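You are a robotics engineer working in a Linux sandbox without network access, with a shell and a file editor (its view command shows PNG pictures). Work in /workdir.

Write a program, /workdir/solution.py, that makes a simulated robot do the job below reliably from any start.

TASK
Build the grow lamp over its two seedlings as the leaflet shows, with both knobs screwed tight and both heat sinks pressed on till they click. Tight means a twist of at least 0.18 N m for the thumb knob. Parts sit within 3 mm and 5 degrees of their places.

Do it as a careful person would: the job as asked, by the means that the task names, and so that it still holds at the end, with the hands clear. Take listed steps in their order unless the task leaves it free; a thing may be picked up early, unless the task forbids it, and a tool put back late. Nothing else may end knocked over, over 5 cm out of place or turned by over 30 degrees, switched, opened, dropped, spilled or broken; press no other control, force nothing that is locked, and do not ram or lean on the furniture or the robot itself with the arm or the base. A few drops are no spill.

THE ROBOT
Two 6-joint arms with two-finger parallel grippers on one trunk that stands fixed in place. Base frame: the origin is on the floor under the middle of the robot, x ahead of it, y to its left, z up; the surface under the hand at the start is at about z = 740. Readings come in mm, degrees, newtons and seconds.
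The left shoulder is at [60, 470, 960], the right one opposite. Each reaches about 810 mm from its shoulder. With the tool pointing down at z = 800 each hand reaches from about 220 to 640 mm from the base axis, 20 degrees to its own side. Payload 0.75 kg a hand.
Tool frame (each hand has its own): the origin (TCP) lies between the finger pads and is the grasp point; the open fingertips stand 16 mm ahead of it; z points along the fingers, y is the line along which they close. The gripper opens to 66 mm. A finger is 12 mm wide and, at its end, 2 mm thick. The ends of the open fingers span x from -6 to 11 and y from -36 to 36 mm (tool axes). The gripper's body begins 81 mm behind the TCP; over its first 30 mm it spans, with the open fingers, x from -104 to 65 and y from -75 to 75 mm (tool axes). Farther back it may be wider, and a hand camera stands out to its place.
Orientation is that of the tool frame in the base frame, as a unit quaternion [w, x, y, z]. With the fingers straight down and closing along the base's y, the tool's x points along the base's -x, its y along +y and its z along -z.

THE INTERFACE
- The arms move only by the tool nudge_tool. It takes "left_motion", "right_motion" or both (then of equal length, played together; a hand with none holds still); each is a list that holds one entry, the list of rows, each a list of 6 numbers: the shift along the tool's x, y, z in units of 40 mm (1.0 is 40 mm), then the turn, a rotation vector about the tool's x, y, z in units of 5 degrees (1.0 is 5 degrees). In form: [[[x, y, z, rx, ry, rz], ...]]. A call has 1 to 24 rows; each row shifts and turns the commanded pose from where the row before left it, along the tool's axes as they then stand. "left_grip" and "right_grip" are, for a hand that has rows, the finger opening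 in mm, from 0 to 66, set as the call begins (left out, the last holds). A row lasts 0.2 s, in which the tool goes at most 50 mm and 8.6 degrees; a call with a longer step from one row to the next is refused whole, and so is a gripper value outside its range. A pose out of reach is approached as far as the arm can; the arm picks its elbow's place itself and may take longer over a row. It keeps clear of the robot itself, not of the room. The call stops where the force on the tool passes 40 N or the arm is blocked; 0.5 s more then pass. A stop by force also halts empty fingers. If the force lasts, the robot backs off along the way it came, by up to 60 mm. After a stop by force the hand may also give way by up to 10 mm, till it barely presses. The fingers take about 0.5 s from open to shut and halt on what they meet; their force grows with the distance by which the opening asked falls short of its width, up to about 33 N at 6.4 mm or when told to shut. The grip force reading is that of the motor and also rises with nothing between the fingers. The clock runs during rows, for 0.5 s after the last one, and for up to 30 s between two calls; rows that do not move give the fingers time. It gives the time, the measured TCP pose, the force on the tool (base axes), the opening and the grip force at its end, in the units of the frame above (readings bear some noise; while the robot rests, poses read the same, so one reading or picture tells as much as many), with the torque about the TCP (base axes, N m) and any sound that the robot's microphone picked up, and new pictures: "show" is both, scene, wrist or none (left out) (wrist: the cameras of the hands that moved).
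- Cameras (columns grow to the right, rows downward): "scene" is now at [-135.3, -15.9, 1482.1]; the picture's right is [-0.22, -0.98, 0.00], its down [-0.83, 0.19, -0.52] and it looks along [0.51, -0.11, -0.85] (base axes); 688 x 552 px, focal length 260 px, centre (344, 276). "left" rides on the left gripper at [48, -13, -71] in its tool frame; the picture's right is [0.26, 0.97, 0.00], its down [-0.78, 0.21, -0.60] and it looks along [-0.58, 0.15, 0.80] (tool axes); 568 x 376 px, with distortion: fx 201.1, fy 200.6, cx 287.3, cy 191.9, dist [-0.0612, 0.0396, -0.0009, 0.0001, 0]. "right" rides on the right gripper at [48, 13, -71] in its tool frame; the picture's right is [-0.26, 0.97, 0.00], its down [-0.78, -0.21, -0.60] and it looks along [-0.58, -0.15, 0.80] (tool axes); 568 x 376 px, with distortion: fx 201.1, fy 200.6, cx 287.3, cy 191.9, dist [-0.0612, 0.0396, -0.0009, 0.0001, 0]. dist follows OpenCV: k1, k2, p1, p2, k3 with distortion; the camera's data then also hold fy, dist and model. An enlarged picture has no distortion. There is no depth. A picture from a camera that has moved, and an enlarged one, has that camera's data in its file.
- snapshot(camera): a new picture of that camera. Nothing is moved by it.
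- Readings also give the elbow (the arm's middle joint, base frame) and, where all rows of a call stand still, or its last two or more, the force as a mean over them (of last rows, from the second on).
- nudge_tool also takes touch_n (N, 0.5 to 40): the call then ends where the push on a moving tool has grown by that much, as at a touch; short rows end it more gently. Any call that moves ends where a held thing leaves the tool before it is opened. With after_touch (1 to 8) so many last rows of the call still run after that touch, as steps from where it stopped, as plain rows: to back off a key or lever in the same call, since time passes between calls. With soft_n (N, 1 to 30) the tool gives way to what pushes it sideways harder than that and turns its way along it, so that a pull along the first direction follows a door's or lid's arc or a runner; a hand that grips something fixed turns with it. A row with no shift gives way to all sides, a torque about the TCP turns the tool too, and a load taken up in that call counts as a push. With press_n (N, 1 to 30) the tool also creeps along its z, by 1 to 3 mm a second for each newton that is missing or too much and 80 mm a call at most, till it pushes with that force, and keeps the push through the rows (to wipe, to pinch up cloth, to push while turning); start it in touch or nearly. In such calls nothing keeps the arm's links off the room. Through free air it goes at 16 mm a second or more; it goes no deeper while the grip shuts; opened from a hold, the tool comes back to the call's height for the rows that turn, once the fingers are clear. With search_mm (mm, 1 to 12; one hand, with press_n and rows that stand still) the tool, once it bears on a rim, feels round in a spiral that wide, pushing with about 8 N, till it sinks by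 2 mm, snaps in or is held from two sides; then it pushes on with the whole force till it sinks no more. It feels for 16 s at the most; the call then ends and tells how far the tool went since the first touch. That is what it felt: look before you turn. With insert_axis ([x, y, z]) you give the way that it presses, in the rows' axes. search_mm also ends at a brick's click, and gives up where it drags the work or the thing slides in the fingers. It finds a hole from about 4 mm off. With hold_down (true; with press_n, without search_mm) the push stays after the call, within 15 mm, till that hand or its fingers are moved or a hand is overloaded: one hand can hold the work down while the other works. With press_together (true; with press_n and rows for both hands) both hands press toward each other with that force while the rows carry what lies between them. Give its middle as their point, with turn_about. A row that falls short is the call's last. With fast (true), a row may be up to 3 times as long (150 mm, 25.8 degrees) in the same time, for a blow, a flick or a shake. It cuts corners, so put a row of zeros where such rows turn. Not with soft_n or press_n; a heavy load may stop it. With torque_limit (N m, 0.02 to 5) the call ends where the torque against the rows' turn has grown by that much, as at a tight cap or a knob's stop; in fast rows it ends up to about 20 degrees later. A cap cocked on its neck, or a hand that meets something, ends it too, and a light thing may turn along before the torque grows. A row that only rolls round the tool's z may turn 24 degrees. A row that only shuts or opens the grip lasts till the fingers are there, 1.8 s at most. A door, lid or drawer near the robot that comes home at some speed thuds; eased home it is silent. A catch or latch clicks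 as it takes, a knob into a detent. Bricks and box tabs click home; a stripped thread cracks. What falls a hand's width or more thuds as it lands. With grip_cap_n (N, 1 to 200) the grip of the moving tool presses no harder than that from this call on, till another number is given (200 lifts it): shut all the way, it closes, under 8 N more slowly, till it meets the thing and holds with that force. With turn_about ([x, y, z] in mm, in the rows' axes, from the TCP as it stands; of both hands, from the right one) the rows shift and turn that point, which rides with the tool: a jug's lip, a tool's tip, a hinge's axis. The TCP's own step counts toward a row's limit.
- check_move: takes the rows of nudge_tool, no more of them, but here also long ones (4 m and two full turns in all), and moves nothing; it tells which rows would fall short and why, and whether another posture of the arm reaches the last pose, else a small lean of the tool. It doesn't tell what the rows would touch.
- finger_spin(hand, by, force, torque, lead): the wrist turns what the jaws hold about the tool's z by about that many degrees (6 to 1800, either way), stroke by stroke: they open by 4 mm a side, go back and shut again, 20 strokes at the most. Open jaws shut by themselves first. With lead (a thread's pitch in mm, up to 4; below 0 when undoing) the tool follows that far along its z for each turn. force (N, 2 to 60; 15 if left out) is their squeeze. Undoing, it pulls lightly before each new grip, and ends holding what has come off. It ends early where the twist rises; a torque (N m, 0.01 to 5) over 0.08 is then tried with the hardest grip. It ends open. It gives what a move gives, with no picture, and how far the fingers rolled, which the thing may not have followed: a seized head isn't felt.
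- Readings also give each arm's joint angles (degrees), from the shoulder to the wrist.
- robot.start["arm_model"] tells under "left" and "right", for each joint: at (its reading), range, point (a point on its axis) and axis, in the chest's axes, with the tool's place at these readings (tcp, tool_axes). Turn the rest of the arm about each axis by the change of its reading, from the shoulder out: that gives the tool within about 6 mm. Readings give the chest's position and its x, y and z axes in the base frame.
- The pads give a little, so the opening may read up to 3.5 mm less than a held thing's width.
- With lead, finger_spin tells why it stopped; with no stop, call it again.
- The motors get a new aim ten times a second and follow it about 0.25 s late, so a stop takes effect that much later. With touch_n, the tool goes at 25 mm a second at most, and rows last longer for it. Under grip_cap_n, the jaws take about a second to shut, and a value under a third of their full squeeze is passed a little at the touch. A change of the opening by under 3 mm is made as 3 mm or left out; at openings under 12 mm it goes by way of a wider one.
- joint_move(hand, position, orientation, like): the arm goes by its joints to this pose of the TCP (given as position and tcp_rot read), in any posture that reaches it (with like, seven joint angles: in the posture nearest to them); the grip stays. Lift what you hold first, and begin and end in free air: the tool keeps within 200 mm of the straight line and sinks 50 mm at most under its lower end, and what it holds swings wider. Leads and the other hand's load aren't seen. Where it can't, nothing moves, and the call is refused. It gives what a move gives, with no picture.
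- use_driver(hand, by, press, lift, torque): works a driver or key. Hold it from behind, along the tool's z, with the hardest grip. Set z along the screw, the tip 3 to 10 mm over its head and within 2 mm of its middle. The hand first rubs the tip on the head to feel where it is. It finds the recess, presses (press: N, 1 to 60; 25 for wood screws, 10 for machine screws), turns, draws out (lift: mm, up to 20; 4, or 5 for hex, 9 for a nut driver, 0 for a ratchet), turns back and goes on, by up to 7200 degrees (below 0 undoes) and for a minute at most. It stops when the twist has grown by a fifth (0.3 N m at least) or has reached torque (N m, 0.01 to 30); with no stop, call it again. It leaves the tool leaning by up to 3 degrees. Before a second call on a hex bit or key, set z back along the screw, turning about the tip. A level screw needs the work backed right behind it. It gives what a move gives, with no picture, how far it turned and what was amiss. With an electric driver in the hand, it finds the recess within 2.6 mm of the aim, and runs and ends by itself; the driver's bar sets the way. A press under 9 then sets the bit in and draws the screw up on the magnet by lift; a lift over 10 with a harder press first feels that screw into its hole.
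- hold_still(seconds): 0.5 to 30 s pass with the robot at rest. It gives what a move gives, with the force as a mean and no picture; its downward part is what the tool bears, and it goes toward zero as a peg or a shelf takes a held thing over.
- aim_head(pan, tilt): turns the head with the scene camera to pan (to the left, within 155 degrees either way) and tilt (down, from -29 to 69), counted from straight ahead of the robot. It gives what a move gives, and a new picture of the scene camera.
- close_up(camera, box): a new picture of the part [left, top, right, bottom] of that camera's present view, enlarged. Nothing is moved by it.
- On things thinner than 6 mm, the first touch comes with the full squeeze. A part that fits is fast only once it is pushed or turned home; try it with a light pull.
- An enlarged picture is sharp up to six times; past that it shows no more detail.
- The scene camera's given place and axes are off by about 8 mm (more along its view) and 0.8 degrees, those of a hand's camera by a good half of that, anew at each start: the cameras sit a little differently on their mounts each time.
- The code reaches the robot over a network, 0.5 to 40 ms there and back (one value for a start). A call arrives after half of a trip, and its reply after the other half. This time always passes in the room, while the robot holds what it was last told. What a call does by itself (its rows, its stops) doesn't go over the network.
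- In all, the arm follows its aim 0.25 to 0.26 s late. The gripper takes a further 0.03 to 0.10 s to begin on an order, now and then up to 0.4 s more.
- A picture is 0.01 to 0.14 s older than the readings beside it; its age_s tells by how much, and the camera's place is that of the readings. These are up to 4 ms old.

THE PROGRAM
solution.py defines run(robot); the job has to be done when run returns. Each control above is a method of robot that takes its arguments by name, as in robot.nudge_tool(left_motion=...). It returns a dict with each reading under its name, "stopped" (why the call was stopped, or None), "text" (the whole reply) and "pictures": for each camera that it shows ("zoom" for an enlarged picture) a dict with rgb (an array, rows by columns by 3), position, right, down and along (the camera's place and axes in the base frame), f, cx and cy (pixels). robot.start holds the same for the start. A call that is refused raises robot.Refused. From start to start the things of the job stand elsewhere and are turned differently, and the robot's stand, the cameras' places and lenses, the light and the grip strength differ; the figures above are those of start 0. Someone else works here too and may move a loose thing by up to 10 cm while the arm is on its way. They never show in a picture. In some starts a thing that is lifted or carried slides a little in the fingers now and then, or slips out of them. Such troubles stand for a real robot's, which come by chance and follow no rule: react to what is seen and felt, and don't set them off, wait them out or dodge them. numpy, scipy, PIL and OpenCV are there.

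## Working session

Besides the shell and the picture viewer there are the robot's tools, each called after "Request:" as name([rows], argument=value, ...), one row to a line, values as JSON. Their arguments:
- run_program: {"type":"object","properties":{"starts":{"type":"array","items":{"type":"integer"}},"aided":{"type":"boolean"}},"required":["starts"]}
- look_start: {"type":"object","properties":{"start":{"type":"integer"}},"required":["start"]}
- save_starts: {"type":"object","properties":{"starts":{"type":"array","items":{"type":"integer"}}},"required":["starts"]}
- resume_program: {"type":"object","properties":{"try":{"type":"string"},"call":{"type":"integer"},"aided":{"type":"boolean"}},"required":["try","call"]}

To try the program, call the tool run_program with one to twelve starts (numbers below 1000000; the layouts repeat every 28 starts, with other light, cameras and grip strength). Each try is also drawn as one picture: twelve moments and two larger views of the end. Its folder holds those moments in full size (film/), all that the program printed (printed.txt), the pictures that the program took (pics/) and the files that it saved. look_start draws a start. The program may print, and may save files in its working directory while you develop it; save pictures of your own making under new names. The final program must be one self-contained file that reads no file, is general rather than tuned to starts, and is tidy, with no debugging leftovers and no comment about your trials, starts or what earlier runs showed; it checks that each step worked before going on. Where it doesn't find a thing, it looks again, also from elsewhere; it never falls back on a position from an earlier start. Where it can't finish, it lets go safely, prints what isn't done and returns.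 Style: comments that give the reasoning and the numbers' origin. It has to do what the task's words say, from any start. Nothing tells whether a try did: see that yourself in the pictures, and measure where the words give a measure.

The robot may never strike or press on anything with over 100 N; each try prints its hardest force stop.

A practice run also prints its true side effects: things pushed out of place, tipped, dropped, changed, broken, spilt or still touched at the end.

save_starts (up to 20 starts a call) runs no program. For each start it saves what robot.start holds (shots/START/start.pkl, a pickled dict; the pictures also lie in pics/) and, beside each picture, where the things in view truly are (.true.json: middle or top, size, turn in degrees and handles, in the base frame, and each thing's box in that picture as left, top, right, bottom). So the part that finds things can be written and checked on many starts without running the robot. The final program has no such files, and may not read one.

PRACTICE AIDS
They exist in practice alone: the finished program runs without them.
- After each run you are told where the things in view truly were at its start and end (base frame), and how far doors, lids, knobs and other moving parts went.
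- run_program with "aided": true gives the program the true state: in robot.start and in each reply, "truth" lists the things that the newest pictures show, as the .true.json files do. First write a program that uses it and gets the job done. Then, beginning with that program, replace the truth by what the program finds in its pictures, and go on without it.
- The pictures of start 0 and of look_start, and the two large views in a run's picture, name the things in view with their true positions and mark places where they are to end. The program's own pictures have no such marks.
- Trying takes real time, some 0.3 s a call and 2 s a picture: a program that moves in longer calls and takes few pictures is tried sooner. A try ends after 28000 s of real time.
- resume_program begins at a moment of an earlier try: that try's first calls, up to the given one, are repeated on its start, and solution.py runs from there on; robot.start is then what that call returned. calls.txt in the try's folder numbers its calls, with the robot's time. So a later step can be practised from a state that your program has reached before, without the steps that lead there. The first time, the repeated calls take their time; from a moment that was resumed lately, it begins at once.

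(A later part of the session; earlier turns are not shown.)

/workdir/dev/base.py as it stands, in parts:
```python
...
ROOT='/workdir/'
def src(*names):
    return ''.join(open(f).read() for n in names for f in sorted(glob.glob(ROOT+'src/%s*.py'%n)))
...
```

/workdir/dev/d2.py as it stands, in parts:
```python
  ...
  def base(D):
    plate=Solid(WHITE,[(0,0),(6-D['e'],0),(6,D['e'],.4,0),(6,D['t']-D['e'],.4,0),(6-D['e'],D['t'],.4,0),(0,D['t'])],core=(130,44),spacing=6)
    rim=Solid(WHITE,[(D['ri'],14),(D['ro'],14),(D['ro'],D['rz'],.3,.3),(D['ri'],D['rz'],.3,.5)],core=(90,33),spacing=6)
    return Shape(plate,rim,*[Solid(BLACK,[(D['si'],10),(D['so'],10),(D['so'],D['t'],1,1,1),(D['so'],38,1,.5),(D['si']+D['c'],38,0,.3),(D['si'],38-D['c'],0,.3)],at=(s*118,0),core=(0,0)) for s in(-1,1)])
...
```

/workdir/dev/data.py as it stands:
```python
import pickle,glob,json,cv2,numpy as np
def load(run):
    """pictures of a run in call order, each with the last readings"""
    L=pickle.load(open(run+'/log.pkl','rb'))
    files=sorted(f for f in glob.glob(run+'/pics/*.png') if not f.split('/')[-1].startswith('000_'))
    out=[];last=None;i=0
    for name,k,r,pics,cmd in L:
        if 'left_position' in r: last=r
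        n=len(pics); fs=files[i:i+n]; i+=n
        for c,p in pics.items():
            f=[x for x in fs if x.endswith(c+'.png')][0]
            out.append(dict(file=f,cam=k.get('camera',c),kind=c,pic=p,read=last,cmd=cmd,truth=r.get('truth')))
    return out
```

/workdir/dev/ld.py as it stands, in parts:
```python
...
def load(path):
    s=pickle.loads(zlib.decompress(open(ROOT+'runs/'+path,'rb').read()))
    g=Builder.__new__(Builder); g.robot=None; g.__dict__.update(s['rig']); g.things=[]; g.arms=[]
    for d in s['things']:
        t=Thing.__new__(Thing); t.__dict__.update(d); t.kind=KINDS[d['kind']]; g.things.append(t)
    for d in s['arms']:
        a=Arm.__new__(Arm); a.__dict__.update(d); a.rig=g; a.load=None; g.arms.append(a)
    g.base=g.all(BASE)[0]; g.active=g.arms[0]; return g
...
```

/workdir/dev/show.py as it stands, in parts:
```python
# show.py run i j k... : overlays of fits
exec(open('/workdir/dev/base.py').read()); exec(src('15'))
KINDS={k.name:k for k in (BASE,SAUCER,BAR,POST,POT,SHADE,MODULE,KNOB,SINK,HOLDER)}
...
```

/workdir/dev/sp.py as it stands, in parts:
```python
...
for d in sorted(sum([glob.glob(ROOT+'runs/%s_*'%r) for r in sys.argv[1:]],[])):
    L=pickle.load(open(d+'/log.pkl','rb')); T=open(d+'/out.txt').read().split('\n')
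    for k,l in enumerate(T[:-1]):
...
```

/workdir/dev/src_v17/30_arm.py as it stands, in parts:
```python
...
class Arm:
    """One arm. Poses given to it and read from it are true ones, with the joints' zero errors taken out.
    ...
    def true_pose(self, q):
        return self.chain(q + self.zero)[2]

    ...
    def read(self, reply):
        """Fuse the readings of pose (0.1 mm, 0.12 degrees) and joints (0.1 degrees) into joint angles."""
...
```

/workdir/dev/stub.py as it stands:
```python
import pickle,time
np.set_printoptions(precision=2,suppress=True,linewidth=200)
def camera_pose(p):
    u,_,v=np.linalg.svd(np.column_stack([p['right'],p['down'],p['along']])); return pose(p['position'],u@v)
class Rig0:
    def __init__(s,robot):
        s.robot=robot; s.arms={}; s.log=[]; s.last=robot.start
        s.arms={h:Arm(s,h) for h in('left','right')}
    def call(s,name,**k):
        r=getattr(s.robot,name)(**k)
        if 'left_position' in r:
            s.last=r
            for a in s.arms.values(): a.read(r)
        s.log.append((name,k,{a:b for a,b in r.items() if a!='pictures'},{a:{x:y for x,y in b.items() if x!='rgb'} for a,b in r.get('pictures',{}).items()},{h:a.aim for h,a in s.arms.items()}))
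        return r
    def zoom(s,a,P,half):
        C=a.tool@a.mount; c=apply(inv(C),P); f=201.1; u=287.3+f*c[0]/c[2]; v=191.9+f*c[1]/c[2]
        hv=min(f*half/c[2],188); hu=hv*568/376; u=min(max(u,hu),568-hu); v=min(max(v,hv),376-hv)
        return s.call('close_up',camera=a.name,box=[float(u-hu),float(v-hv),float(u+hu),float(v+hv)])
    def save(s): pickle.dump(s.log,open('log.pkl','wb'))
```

```bash
cd /workdir && grep -v "stock#.*gone () new ()" runs/052_start125/out.txt | sed -n '/CHECKPOINT 10/,$p' | cut -c1-190 | grep -v "push" | head -75; grep -n "TROUBLE" runs/052_start125/out.txt
```

```text
 696  1194 CHECKPOINT 10 call 696
 696  1194 plan heat sink[330  55 740] place[438 -15 919] -> (3.82,R,(135,10,0),place[438 -15 919],(315,10,0))
 696  1194 plan heat sink[ 337 -359  740] place[438 -15 919] -> (2.72,R,(315,10,0),place[438 -15 919],(315,10,0))
 696  1194 pick R heat sink[ 337 -359  740] (315,10,0)
 698  1200   fit#169 heat sink 0.89 [ 339.4  -360.27  739.44] yaw 0.5 tilt 0.2 d [ 1.9 -1.4 -0.6 -0.1 -0.1 -0.1]
 704  1211 put R place[438 -15 919] (315,10,0)
 706  1216   fit#170 heat sink 0.95 [457.2  -69.11 982.03] yaw 90.8 tilt 1.0 d [-0.4 -0.  -0.   0.1 -0.1 -0.1]
 707  1216   fit#171 shade 0.83 [438.35 -15.62 882.21] yaw 76.1 tilt 0.1 d [-0.3 -0.   0.1  0.  -0.  -0. ]
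 715  1227   tap R place[438 -16 919] [437.6 -16.5 939.8] -> 5.39
 717  1229   fit#172 heat sink 0.90 [440.87 -15.42 936.24] yaw 91.1 tilt 3.3 d [ 0.2 -0.1  0.2 -0.3  2.9  0.2]
 720  1233   tap R place[438 -16 919] [437.3 -15.4 939.7] -> 5.70
 722  1234   fit#173 heat sink 0.87 [438.39 -15.11 935.55] yaw 90.8 tilt 0.3 d [-0.1  0.1 -0.1  0.2  0.1 -0.1]
 726  1239   tap R place[438 -16 919] [438.  -17.4 939.9] -> 5.12
 728  1240   fit#174 heat sink 0.90 [439.13 -16.03 934.93] yaw 90.7 tilt 0.7 d [-0.   0.   0.  -0.1  0.7  0. ]
 733  1248   tap R place[438 -16 919] [438.9 -14.7 939.9] -> 18.61
 735  1250   fit#175 heat sink 0.86 [441.46 -14.99 945.15] yaw 90.8 tilt 1.4 d [ 0.1 -0.   0.1  0.1  0.9 -0. ]
 737  1253   tap R place[438 -16 919] [436.2 -16.2 939.8] -> 11.99
 739  1254   fit#176 heat sink 0.89 [439.19 -15.35 940.92] yaw 91.3 tilt 2.6 d [ 0.1 -0.   0.1 -0.   2.1  0.1]
 739  1254     TROUBLE the right hand would have to go beyond its reach
 739  1254 recover
 741  1257   put R spot[300 -20 740] (315,10,0)
 744  1265     fit#177 heat sink 0.92 [298.62 -22.73 767.95] yaw 105.0 tilt 0.6 d [ 0.  -0.   0.1  0.  -0.   0. ]
 749  1271   let_go R heat sink
 753  1274   fit#178 heat sink 0.88 [299.89 -20.07 739.34] yaw 105.0 tilt 0.1 d [-0.9  0.3 -0.3  0.   0.1 -0.1]
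 753  1274   survey [438.49 -16.25 959.32]
 761  1280 plan heat sink[330  55 740] place[438 -16 919] -> (3.80,R,(135,10,0),place[438 -16 919],(315,10,0))
 761  1280 plan heat sink[300 -20 739] place[438 -16 919] -> (1.51,R,(315,10,0),place[438 -16 919],(315,10,0))
 761  1280 pick R heat sink[300 -20 739] (315,10,0)
 763  1288   fit#179 heat sink 0.88 [300.28 -20.15 739.73] yaw 104.9 tilt 0.1 d [-0.2 -0.4  0.4 -0.1  0.  -0. ]
 770  1296 put R place[438 -16 919] (315,10,0)
 772  1300   fit#180 heat sink 0.97 [474.82 -49.35 970.34] yaw 91.1 tilt 0.5 d [-0.8 -0.   0.8 -0.2  0.1 -0.1]
 773  1300   fit#181 shade 0.75 [438.78 -14.55 882.48] yaw 76.1 tilt 0.0 d [ 1.1 -0.2  0.3  0.  -0.   0. ]
 777  1307   tap R place[439 -15 919] [435.9 -17.4 937. ] -> 12.66
 779  1308   fit#182 heat sink 0.93 [439.69 -15.37 945.19] yaw 90.7 tilt 0.5 d [-0.  0.  0. -0.  0.  0.]
 783  1313   tap R place[439 -15 919] [435.2 -16.8 936.9] -> 6.62
 785  1315   fit#183 heat sink 0.93 [438.66 -15.21 938.  ] yaw 91.0 tilt 0.2 d [ 0.3 -0.2  0.2 -0.2 -0.1  0.1]
 788  1318   tap R place[439 -15 919] [436.3 -18.6 936.8] -> 6.88
 790  1320   fit#184 heat sink 0.90 [441.13 -18.75 935.09] yaw 90.6 tilt 0.4 d [-0.1  0.  -0.1  0.   0.1 -0. ]
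 796  1328   tap R place[439 -15 919] [437.  -16.1 936.8] -> 6.68
 798  1329   fit#185 heat sink 0.90 [440.95 -14.14 935.78] yaw 90.8 tilt 0.4 d [ 0. -0.  0.  0. -0. -0.]
 801  1334   tap R place[439 -15 919] [434.2 -17.7 936.8] -> 10.09
 803  1335   fit#186 heat sink 0.91 [438.04 -17.22 938.24] yaw 90.6 tilt 0.6 d [-0.1  0.1 -0.1  0.1  0.  -0.1]
 806  1339   tap R place[439 -15 919] [437.8 -18.6 936.9] -> 10.20
 808  1340   fit#187 heat sink 0.87 [441.63 -18.97 939.06] yaw 91.3 tilt 0.6 d [ 0.1 -0.1  0.1 -0.  -0.   0. ]
 810  1343   fit#188 heat sink 0.97 [473.96 -49.15 969.41] yaw 91.3 tilt 0.6 d [-0.1  0.1 -0.1  0.1  0.1 -0.1]
 811  1343   fit#189 shade 0.81 [438.59 -15.03 882.17] yaw 76.1 tilt 0.0 d [-0.5  0.  -0.3  0.   0.   0. ]
 813  1346   fit#190 heat sink 0.96 [386.58   2.21 988.74] yaw 90.9 tilt 0.2 d [ 0.   0.  -0.   0.1 -0.   0. ]
 814  1346   fit#191 shade 0.71 [437.65 -16.43 882.24] yaw 76.1 tilt 0.0 d [-1.6  0.6  0.1 -0.  -0.   0. ]
 814  1346   fit#192 shade 0.40 [437.62 -16.4  882.32] yaw 76.1 tilt 0.0 d [-0.   0.   0.1 -0.  -0.   0. ]
 821  1356   tap R place[438 -16 919] [434.8 -19.3 936.8] -> 6.62
 823  1358   fit#193 heat sink 0.88 [440.17 -16.45 940.73] yaw 90.8 tilt 0.7 d [ 0.1 -0.1  0.1 -0.2 -0.   0.1]
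 827  1363   tap R place[438 -16 919] [435.8 -18.9 936.7] -> 6.83
 829  1364   fit#194 heat sink 0.92 [439.68 -16.71 933.92] yaw 90.7 tilt 0.4 d [-0.1  0.  -0.1  0.1  0.  -0.1]
 834  1371   tap R place[438 -16 919] [433.6 -18.8 936.8] -> 6.66
 836  1372   fit#195 heat sink 0.88 [437.3  -16.58 932.99] yaw 90.9 tilt 0.3 d [-0.  0. -0.  0.  0.  0.]
 840  1377   tap R place[438 -16 919] [435.5 -20.8 936.8] -> 6.69
 842  1379   fit#196 heat sink 0.90 [437.9  -19.65 938.67] yaw 91.2 tilt 0.4 d [ 0.1 -0.   0.1 -0.1 -0.   0.1]
 849  1388   tap R place[438 -16 919] [435.4 -17.5 936.7] -> 6.64
 851  1390   fit#197 heat sink 0.86 [439.72 -15.84 938.27] yaw 90.9 tilt 0.5 d [-0.  0. -0.  0.  0. -0.]
 855  1394   tap R place[438 -16 919] [432.9 -20.4 936.8] -> 6.39
 857  1396   fit#198 heat sink 0.96 [438.44 -18.44 937.23] yaw 90.4 tilt 0.9 d [ 0.2 -0.1  0.1 -0.2 -0.1  0.1]
 859  1398   fit#199 heat sink 0.97 [472.93 -51.65 968.82] yaw 90.8 tilt 0.3 d [-0.3  0.2 -0.2  0.2  0.1 -0.1]
 860  1398   fit#200 shade 0.77 [438.22 -15.44 882.1 ] yaw 76.1 tilt 0.0 d [ 1.1 -0.4 -0.2 -0.   0.   0. ]
 862  1401   fit#201 heat sink 0.97 [439.04 -17.36 970.37] yaw 90.8 tilt 0.4 d [ 0. -0.  0.  0. -0. -0.]
 863  1401   fit#202 shade 0.73 [438.15 -15.59 882.07] yaw 76.1 tilt 0.1 d [-0.2  0.1 -0.  -0.   0.  -0. ]
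 863  1401   fit#203 shade 0.79 [438.25 -15.55 882.09] yaw 76.1 tilt 0.1 d [ 0.1 -0.   0.  -0.1 -0.   0. ]
 869  1409   tap R place[438 -16 919] [435.4 -18.5 936.6] -> 6.73
 871  1411   fit#204 heat sink 0.88 [439.5  -16.57 938.25] yaw 90.9 tilt 0.6 d [-0.   0.   0.  -0.   0.   0.1]
 875  1416   tap R place[438 -16 919] [435.2 -19.4 936.6] -> 7.25
 877  1417   fit#205 heat sink 0.91 [439.57 -17.66 935.89] yaw 90.8 tilt 0.2 d [ 0.1 -0.1  0.  -0.1 -0.   0. ]
 884  1427   tap R place[438 -16 919] [436.4 -17.6 936.5] -> 6.90
 886  1428   fit#206 heat sink 0.89 [441.21 -15.16 940.53] yaw 90.9 tilt 1.1 d [-0.1  0.1 -0.   0.1  0.  -0. ]
 889  1432   tap R place[438 -16 919] [433.8 -18.4 936.6] -> 6.82
 891  1433   fit#207 heat sink 0.94 [437.34 -17.25 936.12] yaw 91.0 tilt 0.5 d [-0.1  0.  -0.1  0.1  0.  -0. ]
 896  1440   tap R place[438 -16 919] [436.6 -19.8 936.6] -> 6.57
399: 739  1254     TROUBLE the right hand would have to go beyond its reach
477: 949  1497   TROUBLE the heat sink does not go in
555:1164  1748   TROUBLE the heat sink does not go in
```

```bash
cd /workdir && grep -v "stock#.*gone () new ()\|fit#.*heat sink" runs/052_start125/out.txt | sed -n '/CHECKPOINT 10/,$p' | cut -c1-150 | sed -n '52,150p' | awk '/ tap /{printf "%s ", $NF; next} {print ""; printf "%s", $0}' | cut -c1-220; echo; sed -n '/CHECKPOINT 6/,/CHECKPOINT 10/p' runs/052_start125/out.txt | grep -v "piece\|fit#.*knob\|stroke" | cut -c1-150 | tail -52
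```

```text
6.85 6.36 6.68 
 949  1497   TROUBLE the heat sink does not go in
 949  1497 recover
 950  1499   put R spot[300 -20 740] (315,10,0)
 957  1511   let_go R heat sink
 961  1515   survey [439.11 -19.35 960.81]
 969  1521 plan heat sink[330  55 740] place[438 -16 919] -> (3.80,R,(135,10,0),place[438 -16 919],(315,10,0))
 969  1521 plan heat sink[301 -21 740] place[438 -16 919] -> (1.51,R,(315,10,0),place[438 -16 919],(315,10,0))
 969  1521 pick R heat sink[301 -21 740] (315,10,0)
 977  1537 put R place[438 -16 919] (315,10,0)
 980  1541   fit#225 shade 0.81 [438.29 -15.18 882.33] yaw 76.1 tilt 0.1 d [ 0.7 -0.1  0.2  0.   0.   0. ]6.43 6.59 6.04 6.67 6.17 6.89 
1024  1591   fit#233 shade 0.81 [438.92 -14.96 882.4 ] yaw 76.1 tilt 0.1 d [ 0.4 -0.6  0.1  0.   0.  -0. ]
1027  1594   fit#235 shade 0.71 [437.94 -16.11 882.11] yaw 76.1 tilt 0.0 d [-1.4  0.7 -0.3  0.  -0.   0. ]
1027  1594   fit#236 shade 0.41 [437.94 -16.08 882.13] yaw 76.1 tilt 0.1 d [-0. -0.  0.  0. -0.  0.]6.44 6.50 6.45 5.53 5.72 5.54 
1072  1645   fit#244 shade 0.81 [438.22 -16.16 881.79] yaw 76.1 tilt 0.0 d [-0.  -0.3 -0.3  0.   0.   0. ]
1075  1648   fit#246 shade 0.73 [437.65 -17.42 881.83] yaw 76.1 tilt 0.1 d [-1.4  0.3  0.  -0.  -0.  -0. ]
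1075  1648   fit#247 shade 0.42 [437.65 -17.39 881.89] yaw 76.1 tilt 0.1 d [-0.   0.   0.1 -0.  -0.   0. ]5.63 6.86 5.74 5.76 6.80 5.96 
1123  1704   fit#255 shade 0.82 [438.2  -16.46 881.91] yaw 76.1 tilt 0.0 d [ 1.1 -0.4  0.   0.1  0.   0. ]
1126  1706   fit#257 shade 0.78 [437.95 -16.3  882.12] yaw 76.1 tilt 0.1 d [ 0.1  0.3  0.2 -0.   0.  -0. ]
1126  1706   fit#258 shade 0.83 [438.2  -16.23 881.52] yaw 76.1 tilt 0.1 d [ 0.1 -0.2 -0.6  0.  -0.1  0. ]6.32 5.97 5.90 5.96 5.88 7.42 
1164  1748   TROUBLE the heat sink does not go in
1164  1748 recover
1166  1752   put R spot[300 -20 740] (315,10,0)
1173  1764   let_go R heat sink
1177  1768   survey [439.21 -19.8  958.05]
1185  1774 plan heat sink[330  55 740] place[438 -16 919] -> (3.80,R,(135,10,0),place[438 -16 919],(315,10,0))
1185  1774 plan heat sink[301 -21 740] place[438 -16 919] -> (1.51,R,(315,10,0),place[438 -16 919],(315,10,0))
1185  1774 pick R heat sink[301 -21 740] (315,10,0)
1192  1789 put R place[438 -16 919] (315,10,0)
1195  1792   fit#269 shade 0.79 [438.73 -15.44 882.17] yaw 76.1 tilt 0.1 d [ 0.9 -0.3  0.6  0.   0.  -0. ]5.04 10.51 6.57 6.76 5.12 5.88 
1241  1846   fit#277 shade 0.80 [438.57 -16.46 882.14] yaw 76.1 tilt 0.1 d [-1.  -0.1 -0.  -0.   0.   0. ]
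1244  1848   fit#279 shade 0.82 [438.58 -16.51 882.25] yaw 76.1 tilt 0.1 d [-0.1 -0.   0.1 -0.  -0.  -0. ]
1244  1848   fit#280 shade 0.82 [438.56 -16.52 882.2 ] yaw 76.1 tilt 0.0 d [ 0. -0. -0.  0.  0.  0.]11.73 5.51 4.88 5.66 0.78 
1277  1886 let_go R heat sink
1281  1889 sits R heat sink[438 -16 920] place[439 -17 919] -> True
1281  1889   miss [0.7 0.2 0.8] tilt 0.4 yaw -1.9 true None
1281  1889 press heat sink[438 -16 920]
1285  1895     push 10 tool [436.52 -19.1  969.01] yaw -136.0 gap 0.0 23.4 F [4.1, 5.7, 15.8] T [0.06, -0.17, -0.03]
1286  1896     push 14 tool [436.53 -18.79 969.03] yaw -135.9 gap 0.0 23.3 F [-8.7, -9.5, 14.1] T [0.08, -0.27, -0.03]
1287  1897   !! nudge_tool None ['heard: snap']
1287  1897     push 18 tool [436.12 -18.32 968.38] yaw -135.9 gap 0.0 23.2 F [-0.7, -0.1, 19.1] T [0.01, -0.14, 0.0]
1289  1899 plan heat sink[330  55 740] place[ 441 -121  919] -> (3.85,R,(135,10,0),place[ 441 -121  919],(315,10,0))
1289  1899 pick R heat sink[330  55 740] (135,10,0)
1298  1914 put R place[ 441 -121  919] (315,10,0)
1301  1918   fit#288 shade 0.73 [ 441.05 -121.38  881.65] yaw -14.2 tilt 0.1 d [ 0.4 -0.7  0.1  0.  -0.1 -0. ]1.28 
1308  1927 let_go R heat sink
1312  1930 sits R heat sink[ 442 -121  920] place[ 441 -121  919] -> True
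1312  1930   miss [ 0.8 -1.3  1.1] tilt 0.5 yaw 0.1 true None
1312  1930 press heat sink[ 442 -121  920]
1317  1938     push 10 tool [ 443.26 -120.92  967.9 ] yaw -133.9 gap 0.0 25.0 F [2.7, 2.7, 19.1] T [-0.13, 0.09, 0.01]
1318  1939   !! nudge_tool None ['heard: snap']
1318  1939     push 14 tool [ 442.17 -121.16  966.76] yaw -133.9 gap 0.0 25.8 F [1.0, 0.9, 20.5] T [-0.04, -0.19, -0.02]
1320  1941 straighten heat sink[ 442 -121  920] bar[439 -69 896]
1323  1942   fit#291 bar 0.86 [439.6  -68.38 894.07] yaw 91.7 tilt 0.7 d [ 0.1 -0.3 -1.4  0.1 -0.2  0.6]
1323  1942 straighten heat sink[438 -16 920] bar[440 -68 894]
1326  1945   fit#293 bar 0.87 [439.37 -68.26 893.91] yaw 91.5 tilt 0.6 d [ 0.1  0.2 -0.2  0.   0.1 -0.2]
1327  1950 doubts []
1327  1950 cpu 147

 597  1064     fit#152 shade 0.79 [ 465.74 -411.03  739.44] yaw 0.0 tilt 0.3 d [ 1.1 -0.5 -0.6  0.1  0.2 -0. ]
 602  1071   put R place[438 -17 882] (315,10,0)
 604  1076     fit#153 shade 0.85 [475.11 -51.39 925.02] yaw 76.6 tilt 0.5 d [-0.9 -0.1 -0.2  0.4  0.   0. ]
 605  1076     fit#154 bar 0.68 [439.71 -68.31 894.77] yaw 91.4 tilt 0.6 d [ 0.6 -0.   0.5 -0.  -0.1 -0.1]
 617  1091     tap R place[438 -16 883] [437.3 -17.5 927.3] -> -0.63
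 617  1091   let_go R shade
 621  1094     fit#155 shade 0.84 [438.74 -15.78 882.21] yaw 76.1 tilt 0.1 d [-1.3  0.9 -0.  -0.1  0.5  0. ]
 621  1094   sits R shade[439 -16 882] place[438 -16 883] -> True
 621  1094     miss [ 0.5 -0.4 -0.6] tilt 0.1 yaw -0.3 true None
 621  1094 CHECKPOINT 7 call 621
 621  1094 mount shade place[ 441 -120  883]
 621  1094   plan shade[ 501 -277  740] place[ 441 -120  883] -> (2.19,R,(60,10,0),place[ 441 -120  883],(315,10,0))
 621  1094   pick R shade[ 501 -277  740] (60,10,0)
 623  1099     fit#156 shade 0.83 [ 501.34 -276.98  739.42] yaw -0.0 tilt 0.3 d [ 0.2  0.4 -0.6 -0.2  0.2  0. ]
 628  1106   put R place[ 441 -120  883] (315,10,0)
 630  1110     fit#157 shade 0.83 [441.16 -85.94 926.6 ] yaw -13.5 tilt 0.7 d [-0.5 -0.1  0.1  0.3  0.  -0. ]
 631  1110     fit#158 bar 0.75 [439.3  -68.53 895.51] yaw 91.1 tilt 0.5 d [-0.2  0.7  0.7 -0.1  0.  -0.3]
 641  1122     tap R place[ 440 -121  883] [ 438.4 -122.6  926.8] -> -0.93
 641  1122   let_go R shade
 645  1126     fit#159 shade 0.78 [ 440.67 -120.55  881.69] yaw -14.2 tilt 0.1 d [-0.2 -0.4 -0.6 -0.3 -0.2 -0. ]
 645  1126   sits R shade[ 441 -121  882] place[ 440 -121  883] -> True
 645  1126     miss [-0.  -0.5 -1.8] tilt 0.1 yaw -0.3 true None
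 645  1126 CHECKPOINT 8 call 645
 645  1126 mount light module place[439 -16 919]
 645  1126   plan light module[ 323 -245  740] place[439 -16 919] -> (2.63,R,(345,10,0),place[439 -16 919],(330,10,0))
 645  1126   plan light module[261  54 740] place[439 -16 919] -> (2.98,R,(150,10,0),place[439 -16 919],(330,10,0))
 645  1126   pick R light module[ 323 -245  740] (345,10,0)
 647  1131     fit#160 light module 0.97 [ 324.18 -244.86  740.18] yaw 0.0 tilt 0.4 d [ 0.9 -0.1  0.2  0.2  0.4  0. ]
 652  1138   put R place[439 -16 919] (330,10,0)
 654  1142     fit#161 light module 0.96 [473.14 -50.82 943.04] yaw 61.3 tilt 0.6 d [-0.1 -0.1  0.1  0.  -0.2 -0. ]
 655  1142     fit#162 shade 0.84 [438.41 -15.33 882.13] yaw 76.1 tilt 0.1 d [ 0.4  0.4 -0.1 -0.   0.  -0. ]
 661  1151     tap R place[438 -15 919] [437.2 -16.7 944.3] -> 7.06
 663  1152     fit#163 light module 0.96 [440.2  -18.06 935.79] yaw 60.5 tilt 0.2 d [ 0.1 -0.   0.1  0.1 -0.1 -0. ]
 668  1158     tap R place[438 -15 919] [436.5 -16.  944.2] -> 0.30
 668  1158   let_go R light module
 672  1161     fit#164 light module 0.96 [437.65 -15.43 919.48] yaw 60.9 tilt 0.8 d [-1.   0.3 -0.   0.6  1.2  0. ]
 672  1161   sits R light module[438 -15 919] place[438 -15 919] -> True
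 672  1161     miss [-0.3  0.7  0.4] tilt 0.8 yaw -0.2 true None
 672  1161 CHECKPOINT 9 call 672
 672  1161 mount light module place[ 441 -121  919]
 672  1161   plan light module[261  54 740] place[ 441 -121  919] -> (2.01,R,(150,5,0),place[ 441 -121  919],(60,5,0))
 672  1161   pick R light module[261  54 740] (150,5,0)
 675  1168     fit#165 light module 0.96 [259.34  53.06 739.9 ] yaw 0.0 tilt 0.5 d [-1.3 -0.6 -0.1 -0.3 -0.4 -0. ]
 680  1175   put R place[ 441 -121  919] (60,5,0)
 683  1182     fit#166 light module 0.96 [ 476.7  -119.56  950.98] yaw -104.2 tilt 0.5 d [-1.4 -0.1  0.4 -0.  -0.1 -0. ]
 684  1182     fit#167 shade 0.75 [ 440.75 -120.6   881.56] yaw -14.2 tilt 0.1 d [ 0.1 -0.  -0.1  0.   0.  -0. ]
 692  1191     tap R place[ 441 -121  919] [ 438.5 -123.   942.4] -> 0.86
 692  1191   let_go R light module
 696  1194     fit#168 light module 0.95 [ 440.55 -121.87  919.02] yaw -103.9 tilt 0.8 d [ 1.4 -1.1 -0.2 -0.6 -1.2 -0. ]
 696  1194   sits R light module[ 441 -122  919] place[ 441 -121  919] -> True
 696  1194     miss [ 0.1 -1.3  0.5] tilt 0.8 yaw 0.3 true None
 696  1194 CHECKPOINT 10 call 696
```

```bash
cd /workdir && export OMP_NUM_THREADS=1 && python3 dev/show.py 052_start125 171 181 191 202
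```

```text
(no output)
```

```bash
cd /workdir && export OMP_NUM_THREADS=1 && cat dev/base.py && cat > dev/t31.py <<'EOF'
exec(open('/workdir/dev/base.py').read()); exec(src('15')); exec(src('30'))
import zlib,re
run=ROOT+'runs/'+sys.argv[1]; lo,hi=int(sys.argv[2]),int(sys.argv[3])
S=pickle.loads(zlib.decompress(open(run+'/cp_1.bin','rb').read())); L=pickle.load(open(run+'/log.pkl','rb'))
A=[]
for d in S['arms']:
    a=Arm.__new__(Arm); a.__dict__.update(d); A.append(a); print(a.name,a.zero.round(2))
np.set_printoptions(precision=1,suppress=True,linewidth=200)
prev=None
for l in open(run+'/out.txt'):
    if ' tap ' in l and lo<=int(l.split()[0])<=hi:
        n=int(l.split()[0]); a=A[' L ' in l]; i=A.index(a); goal=np.array(re.findall(r'\[([^\]]*)\]',l)[1].split(),float)
        out=[]
        for k in range(n-3,n+1):
            name,kw,r,st=L[k-1]
            if name=='nudge_tool': out.append('%s F%s'%((a.true_pose(st[i][0])[:3,3]-goal),np.round(r[a.name+'_force'])))
        print(n,goal,l.split()[-1],' | '.join(out[-3:]),'q',L[n-1][3][i][0].round(0) if prev is None else ''); prev=1
EOF
python3 dev/t31.py 052_start125 700 905;  python3 dev/t31.py 052_start125 1190 1310
```

```text
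import sys,pickle,glob,json,os
ROOT='/workdir/'
def src(*names):
    return ''.join(open(f).read() for n in names for f in sorted(glob.glob(ROOT+'src/%s*.py'%n)))
exec(src('00','10','20','30')); exec(open(ROOT+'dev/stub.py').read())
import data
from scipy.spatial import cKDTree
class Fake:
    def __init__(s,n=0): s.start=pickle.load(open(ROOT+'shots/%d/start.pkl'%n,'rb'))
def truth(n): return json.load(open(ROOT+'shots/%d/pics/000_scene.true.json'%n))['things']
def rig0():
    g=Rig0(Fake(0)); R,L=g.arms['right'],g.arms['left']
    R.zero=np.array([-0.62,0.08,-0.17,1.75,0.34,-0.05]); L.zero=np.array([-0.15,0.39,-0.33,0.51,-0.34,-2.33])
    R.mount=R.mount@pose((3.85,2.17,1.84),(.1,.58,.01)); L.mount=L.mount@pose((0,0,0))
    R.mount=pose((3.85,2.17,1.84),(.1,.58,.01))@R.nominal_mount; L.mount=pose((-3.12,1.02,-3.02),(-.12,.02,.07))@L.nominal_mount
    return g
def views_of(run):
    g=rig0(); out={}
    for d in data.load(ROOT+'runs/'+run):
        if d['kind']!='zoom' or d['cam']=='scene': continue
        for a in g.arms.values(): a.read(d['read'])
        a=g.arms[d['cam']]; p=dict(d['pic'],rgb=cv2.imread(d['file'])[...,::-1].copy())
        v=View(p,a.tool@a.mount); v.tools={h:b.tool for h,b in g.arms.items()}; v.cam=d['cam']; v.gaps={h:b.gap for h,b in g.arms.items()}
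        out[int(d['file'].split('/')[-1][:3])]=v
    return out
def draw(v,items,k=2,gamma=0.6,others=(),crop=True):
    im=(255*(v.rgb[...,::-1]/255.)**gamma).astype(np.uint8); im[v.blocked>0]=im[v.blocked>0]*.7+(0,0,50)
    im=cv2.resize(im,None,fx=k,fy=k,interpolation=cv2.INTER_CUBIC); U=[]
    for shape,m in items:
        e,uv,n=v.outline(shape,m,others); U.append(uv)
        for p,h in zip(uv,e.hue): cv2.circle(im,tuple(np.round(((p+.5)*k-.5)*16).astype(int)),16,(0,255,0) if h.any() else (0,255,255),-1,cv2.LINE_AA,4)
    U=np.vstack(U)
    if crop and len(U):
        a=np.maximum((U.min(0)-15)*k,0).astype(int); b=((U.max(0)+15)*k).astype(int); im=im[a[1]:b[1],a[0]:b[0]]
    return im
def sheet(ims,name='a',cols=3,cell=460):
    rows=-(-len(ims)//cols); S=np.zeros((rows*cell,cols*cell,3),np.uint8)
    for i,im in enumerate(ims):
        s=cell/max(im.shape[:2]); im=cv2.resize(im,None,fx=s,fy=s,interpolation=cv2.INTER_AREA if s<1 else cv2.INTER_CUBIC)[:cell,:cell]
        S[i//cols*cell:i//cols*cell+im.shape[0],i%cols*cell:i%cols*cell+im.shape[1]]=im
    cv2.imwrite(ROOT+'pics/%s.png'%name,S)
def fit_dims(make,D,obs,free,spans=(1.5,1,.7,.5,.4,.4),prior=1.0):
    """obs: list of [view,pose,freedom]; refines dims D[k] for k in free and the poses"""
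    D0=dict(D)
    for sp in spans:
        S=make(D); Sd=[make({**D,k:D[k]+.03}) for k in free]; n=len(free); N=n+6*len(obs)
        A=np.zeros((N,N)); b=np.zeros(N)
        for i,k in enumerate(free): A[i,i]+=1/prior**2; b[i]-=(D[k]-D0[k])/prior**2
        for j,o in enumerate(obs):
            v,m,fr=o[:3]; e,uv,nm=v.outline(S,m); span=max(2,sp*v.scale(m[:3,3])); off,st=v.find_edges(e,uv,nm,span); eye=apply(inv(m),v.camera[:3,3])
            J=np.zeros((len(uv),N))
            for i,s in enumerate(Sd):
                q=s.edges(eye).at; d,ix=cKDTree(q).query(e.at); J[:,i]=np.where(d<.1,((v.pixels(apply(m,q[ix]))-uv)*nm).sum(1)/.03,0)
            for i,d in enumerate(.01*np.eye(6)): J[:,n+6*j+i]=((v.pixels(apply(m@pose(d[:3],d[3:]),e.at))-uv)*nm).sum(1)/.01
            w=edge_weights(e,off,st,2*span)/(.5*span)**2
            A+=J.T@(w[:,None]*J); b+=J.T@(w*off); s=slice(n+6*j,n+6*j+6); A[s,s]+=np.diag(1/np.square(fr,dtype=float))
        x=np.linalg.solve(A,b)
        for i,k in enumerate(free): D[k]+=x[i]
        for j,o in enumerate(obs): o[1]=o[1]@pose(x[n+6*j:n+6*j+3],x[n+6*j+3:n+6*j+6])
    sd=np.sqrt(np.diag(inv(A)))
    print({k:'%.2f+-%.2f'%(D[k],sd[i]) for i,k in enumerate(free)})
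right [ 2.42  0.34 -0.47 -3.39 -3.34  1.15]
left [-0.27  0.12  0.24 -2.41  0.36 -0.93]
715 [437.6 -16.5 939.8] 5.39 [ 0.1 -0.1  9.2] F[ 8. 11.  2.] | [ 0.6 -0.   5.1] F[14. 15.  4.] | [1.3 0.3 5.4] F[11. 13.  4.] q [48. 45. 43.  3. 86.  3.]
720 [437.3 -15.4 939.7] 5.70 [ 0.6 -0.  10.7] F[15. 18.  3.] | [0.7 0.1 6.6] F[15. 18.  4.] | [0.9 0.5 5.7] F[ 7.  8. -0.] q 
726 [438.  -17.4 939.9] 5.12 [0.2 0.4 7.2] F[15. 17.  3.] | [0.2 0.6 4.8] F[15. 16.  4.] | [0.4 0.9 5.1] F[-6. -6. -4.] q 
733 [438.9 -14.7 939.9] 18.61 [-1.2 -0.  12.2] F[-3. -2. -4.] | [ 1.2  1.5 18.8] F[ 1.  1. -2.] | [ 0.8 -0.3 18.6] F[-11. -13.  -4.] q 
737 [436.2 -16.2 939.8] 11.99 [ 4.8  1.3 26.1] F[-3. -4. -0.] | [-0.3  0.1 12.7] F[-6. -7. -5.] | [ 0.8 -0.4 12. ] F[1. 2. 0.] q 
777 [435.9 -17.4 937. ] 12.66 [ 0.5 -0.2 23.2] F[14. 16.  4.] | [-0.2 -0.6 12.6] F[14. 16.  3.] | [ 0.7 -0.1 12.6] F[12. 14.  3.] q 
783 [435.2 -16.8 936.9] 6.62 [-0.4  0.3  9.9] F[14. 15.  2.] | [ 0.1 -0.6  6.9] F[15. 16.  2.] | [ 0.4 -0.3  6.6] F[13. 15.  4.] q 
788 [436.3 -18.6 936.8] 6.88 [ 0.1 -0.1 10.3] F[14. 15.  3.] | [ 1.6 -1.   8. ] F[11. 12.  0.] | [ 1.9 -0.9  6.8] F[12. 13.  4.] q 
796 [437.  -16.1 936.8] 6.68 [ 0.5 -0.5  8.3] F[10. 12.  1.] | [1.3 0.1 6.8] F[13. 16.  5.] | [1.8 0.6 6.7] F[12. 14.  5.] q 
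801 [434.2 -17.7 936.8] 10.09 [-0.3  0.4 13.3] F[13. 16.  3.] | [-0.4  0.1 10.1] F[ 9. 10. -0.] | [ 0.3 -0.3 10.1] F[10. 12.  2.] q 
806 [437.8 -18.6 936.9] 10.20 [ 0.8 -0.4 11.6] F[14. 16.  3.] | [-0.5 -0.3  9.9] F[7. 8. 0.] | [-0.3 -0.5 10.2] F[ 6.  7. -0.] q 
821 [434.8 -19.3 936.8] 6.62 [ 0.6 -0.   8.3] F[12. 14.  2.] | [1.1 0.2 6.7] F[11. 12.  3.] | [1.6 0.7 6.6] F[10. 12.  5.] q 
827 [435.8 -18.9 936.7] 6.83 [-0.2  0.4 10.7] F[13. 15.  2.] | [0.5 0.1 6.9] F[13. 15.  4.] | [0.7 0.  6.8] F[13. 16.  5.] q 
834 [433.6 -18.8 936.8] 6.66 [ 0.5  0.2 11. ] F[12. 16.  3.] | [ 0.9 -0.1  6.6] F[13. 16.  4.] | [1.2 0.2 6.6] F[11. 13.  3.] q 
840 [435.5 -20.8 936.8] 6.69 [0.3 0.1 9. ] F[12. 15.  2.] | [-0.2 -0.1  6.7] F[13. 15.  3.] | [-0.  -0.   6.6] F[13. 14.  5.] q 
849 [435.4 -17.5 936.7] 6.64 [ 0.3 -0.9  8.8] F[9. 9. 1.] | [ 0.9 -0.2  7. ] F[12. 14.  3.] | [1.4 0.2 6.6] F[11. 12.  4.] q 
855 [432.9 -20.4 936.8] 6.39 [ 0.5 -0.1  9.6] F[12. 12.  3.] | [0.9 0.6 6.5] F[13. 14.  4.] | [1.2 0.9 6.3] F[13. 14.  6.] q 
869 [435.4 -18.5 936.6] 6.73 [ 0.5 -0.3  9.5] F[15. 16.  3.] | [ 0.6 -0.   6.8] F[14. 16.  3.] | [0.8 0.1 6.7] F[13. 15.  4.] q 
875 [435.2 -19.4 936.6] 7.25 [ 0.  -0.4  9.3] F[14. 16.  3.] | [ 0.4 -0.4  7.9] F[13. 15.  2.] | [ 1.3 -0.   7.2] F[12. 14.  3.] q 
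884 [436.4 -17.6 936.5] 6.90 [ 0.8 -0.3  8.9] F[13. 15.  4.] | [1.2 0.3 7.4] F[12. 14.  3.] | [0.9 0.4 6.8] F[13. 14.  6.] q 
889 [433.8 -18.4 936.6] 6.82 [ 0.4  0.3 12.6] F[12. 14.  2.] | [ 0.4 -0.8  6.9] F[14. 15.  3.] | [ 0.7 -0.4  6.7] F[13. 15.  3.] q 
896 [436.6 -19.8 936.6] 6.57 [ 0.2 -0.2 10.2] F[10. 11. -0.] | [ 0.3 -1.2  7. ] F[12. 14.  2.] | [ 1.  -0.7  6.6] F[13. 16.  5.] q 
902 [435.4 -16.2 936.5] 6.99 [-0.  0.  9.] F[14. 16.  3.] | [ 0.1 -0.2  7. ] F[ 5.  8. -0.] | [0.7 0.6 6.9] F[13. 15.  4.] q 
right [ 2.42  0.34 -0.47 -3.39 -3.34  1.15]
left [-0.27  0.12  0.24 -2.41  0.36 -0.93]
1204 [437.2 -16.8 938.1] 5.04 [ 0.7 -0.   8.1] F[13. 16.  4.] | [ 0.4 -0.6  5.2] F[14. 16.  2.] | [0.9 0.1 5.1] F[12. 15.  5.] q [48. 44. 44.  2. 84.  3.]
1211 [436.6 -16.1 938.1] 10.51 [ 0.1 -0.  15.5] F[12. 15.  4.] | [ 0.7 -0.5 10.5] F[ 5.  6. -1.] | [ 0.9 -0.5 10.5] F[ 9. 10.  2.] q 
1216 [437.4 -18.1 938.1] 6.57 [ 0.2 -0.3  9. ] F[15. 16.  2.] | [ 0.5 -0.1  7.5] F[14. 15.  3.] | [0.7 0.2 6.6] F[6. 9. 1.] q 
1222 [438.3 -15.5 938. ] 6.76 [1.3 0.4 9. ] F[12. 14.  3.] | [1.2 0.1 7. ] F[12. 15.  6.] | [ 1.1 -0.1  6.7] F[14. 15.  7.] q 
1228 [435.2 -17.4 938. ] 5.12 [0.8 0.1 7.8] F[ 9. 10.  1.] | [1.1 0.1 5.1] F[13. 15.  3.] | [0.9 0.3 5.1] F[2. 3. 2.] q 
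1236 [439.1 -18.1 937.9] 5.88 [ 0.3 -0.  10.4] F[14. 14.  3.] | [ 0.3 -0.3  6.2] F[13. 14.  3.] | [-0.4 -0.8  5.8] F[12. 15.  4.] q 
1247 [436.9 -18.1 938. ] 11.73 [ 0.2  1.5 16. ] F[13. 14.  2.] | [ 0.2 -0.5 12.7] F[7. 8. 0.] | [ 0.4 -0.3 11.8] F[10. 11.  2.] q 
1254 [438.  -17.7 937.9] 5.51 [ 0.3 -0.1  7.5] F[13. 15.  2.] | [0.9 0.2 5.5] F[13. 14.  4.] | [0.9 0.3 5.5] F[ 9. 11.  5.] q 
1263 [435.8 -17.5 937.9] 4.88 [-0.4  0.3  7.1] F[12. 14.  3.] | [0.1 0.  5.4] F[13. 13.  3.] | [1.  0.4 4.9] F[4. 4. 1.] q 
1269 [437.7 -19.5 937.9] 5.66 [-0.1 -0.1  9.9] F[13. 14.  3.] | [0. 0. 6.] F[13. 15.  3.] | [0.  0.1 5.7] F[11. 14.  4.] q 
1277 [437.6 -16.2 938. ] 0.78 [ 0.7 -0.3  3. ] F[10. 13.  6.] | [ 1.  -0.1  1.5] F[3. 4. 4.] | [2.3 0.3 0.7] F[-1. -1. 14.] q 
1308 [ 438.2 -124.4  936.6] 1.28 [0.6 0.8 4.6] F[5. 4. 6.] | [0.5 0.7 1.4] F[2. 4. 6.] | [1.5 1.3 1.2] F[ 5.  4. 12.] q 
```

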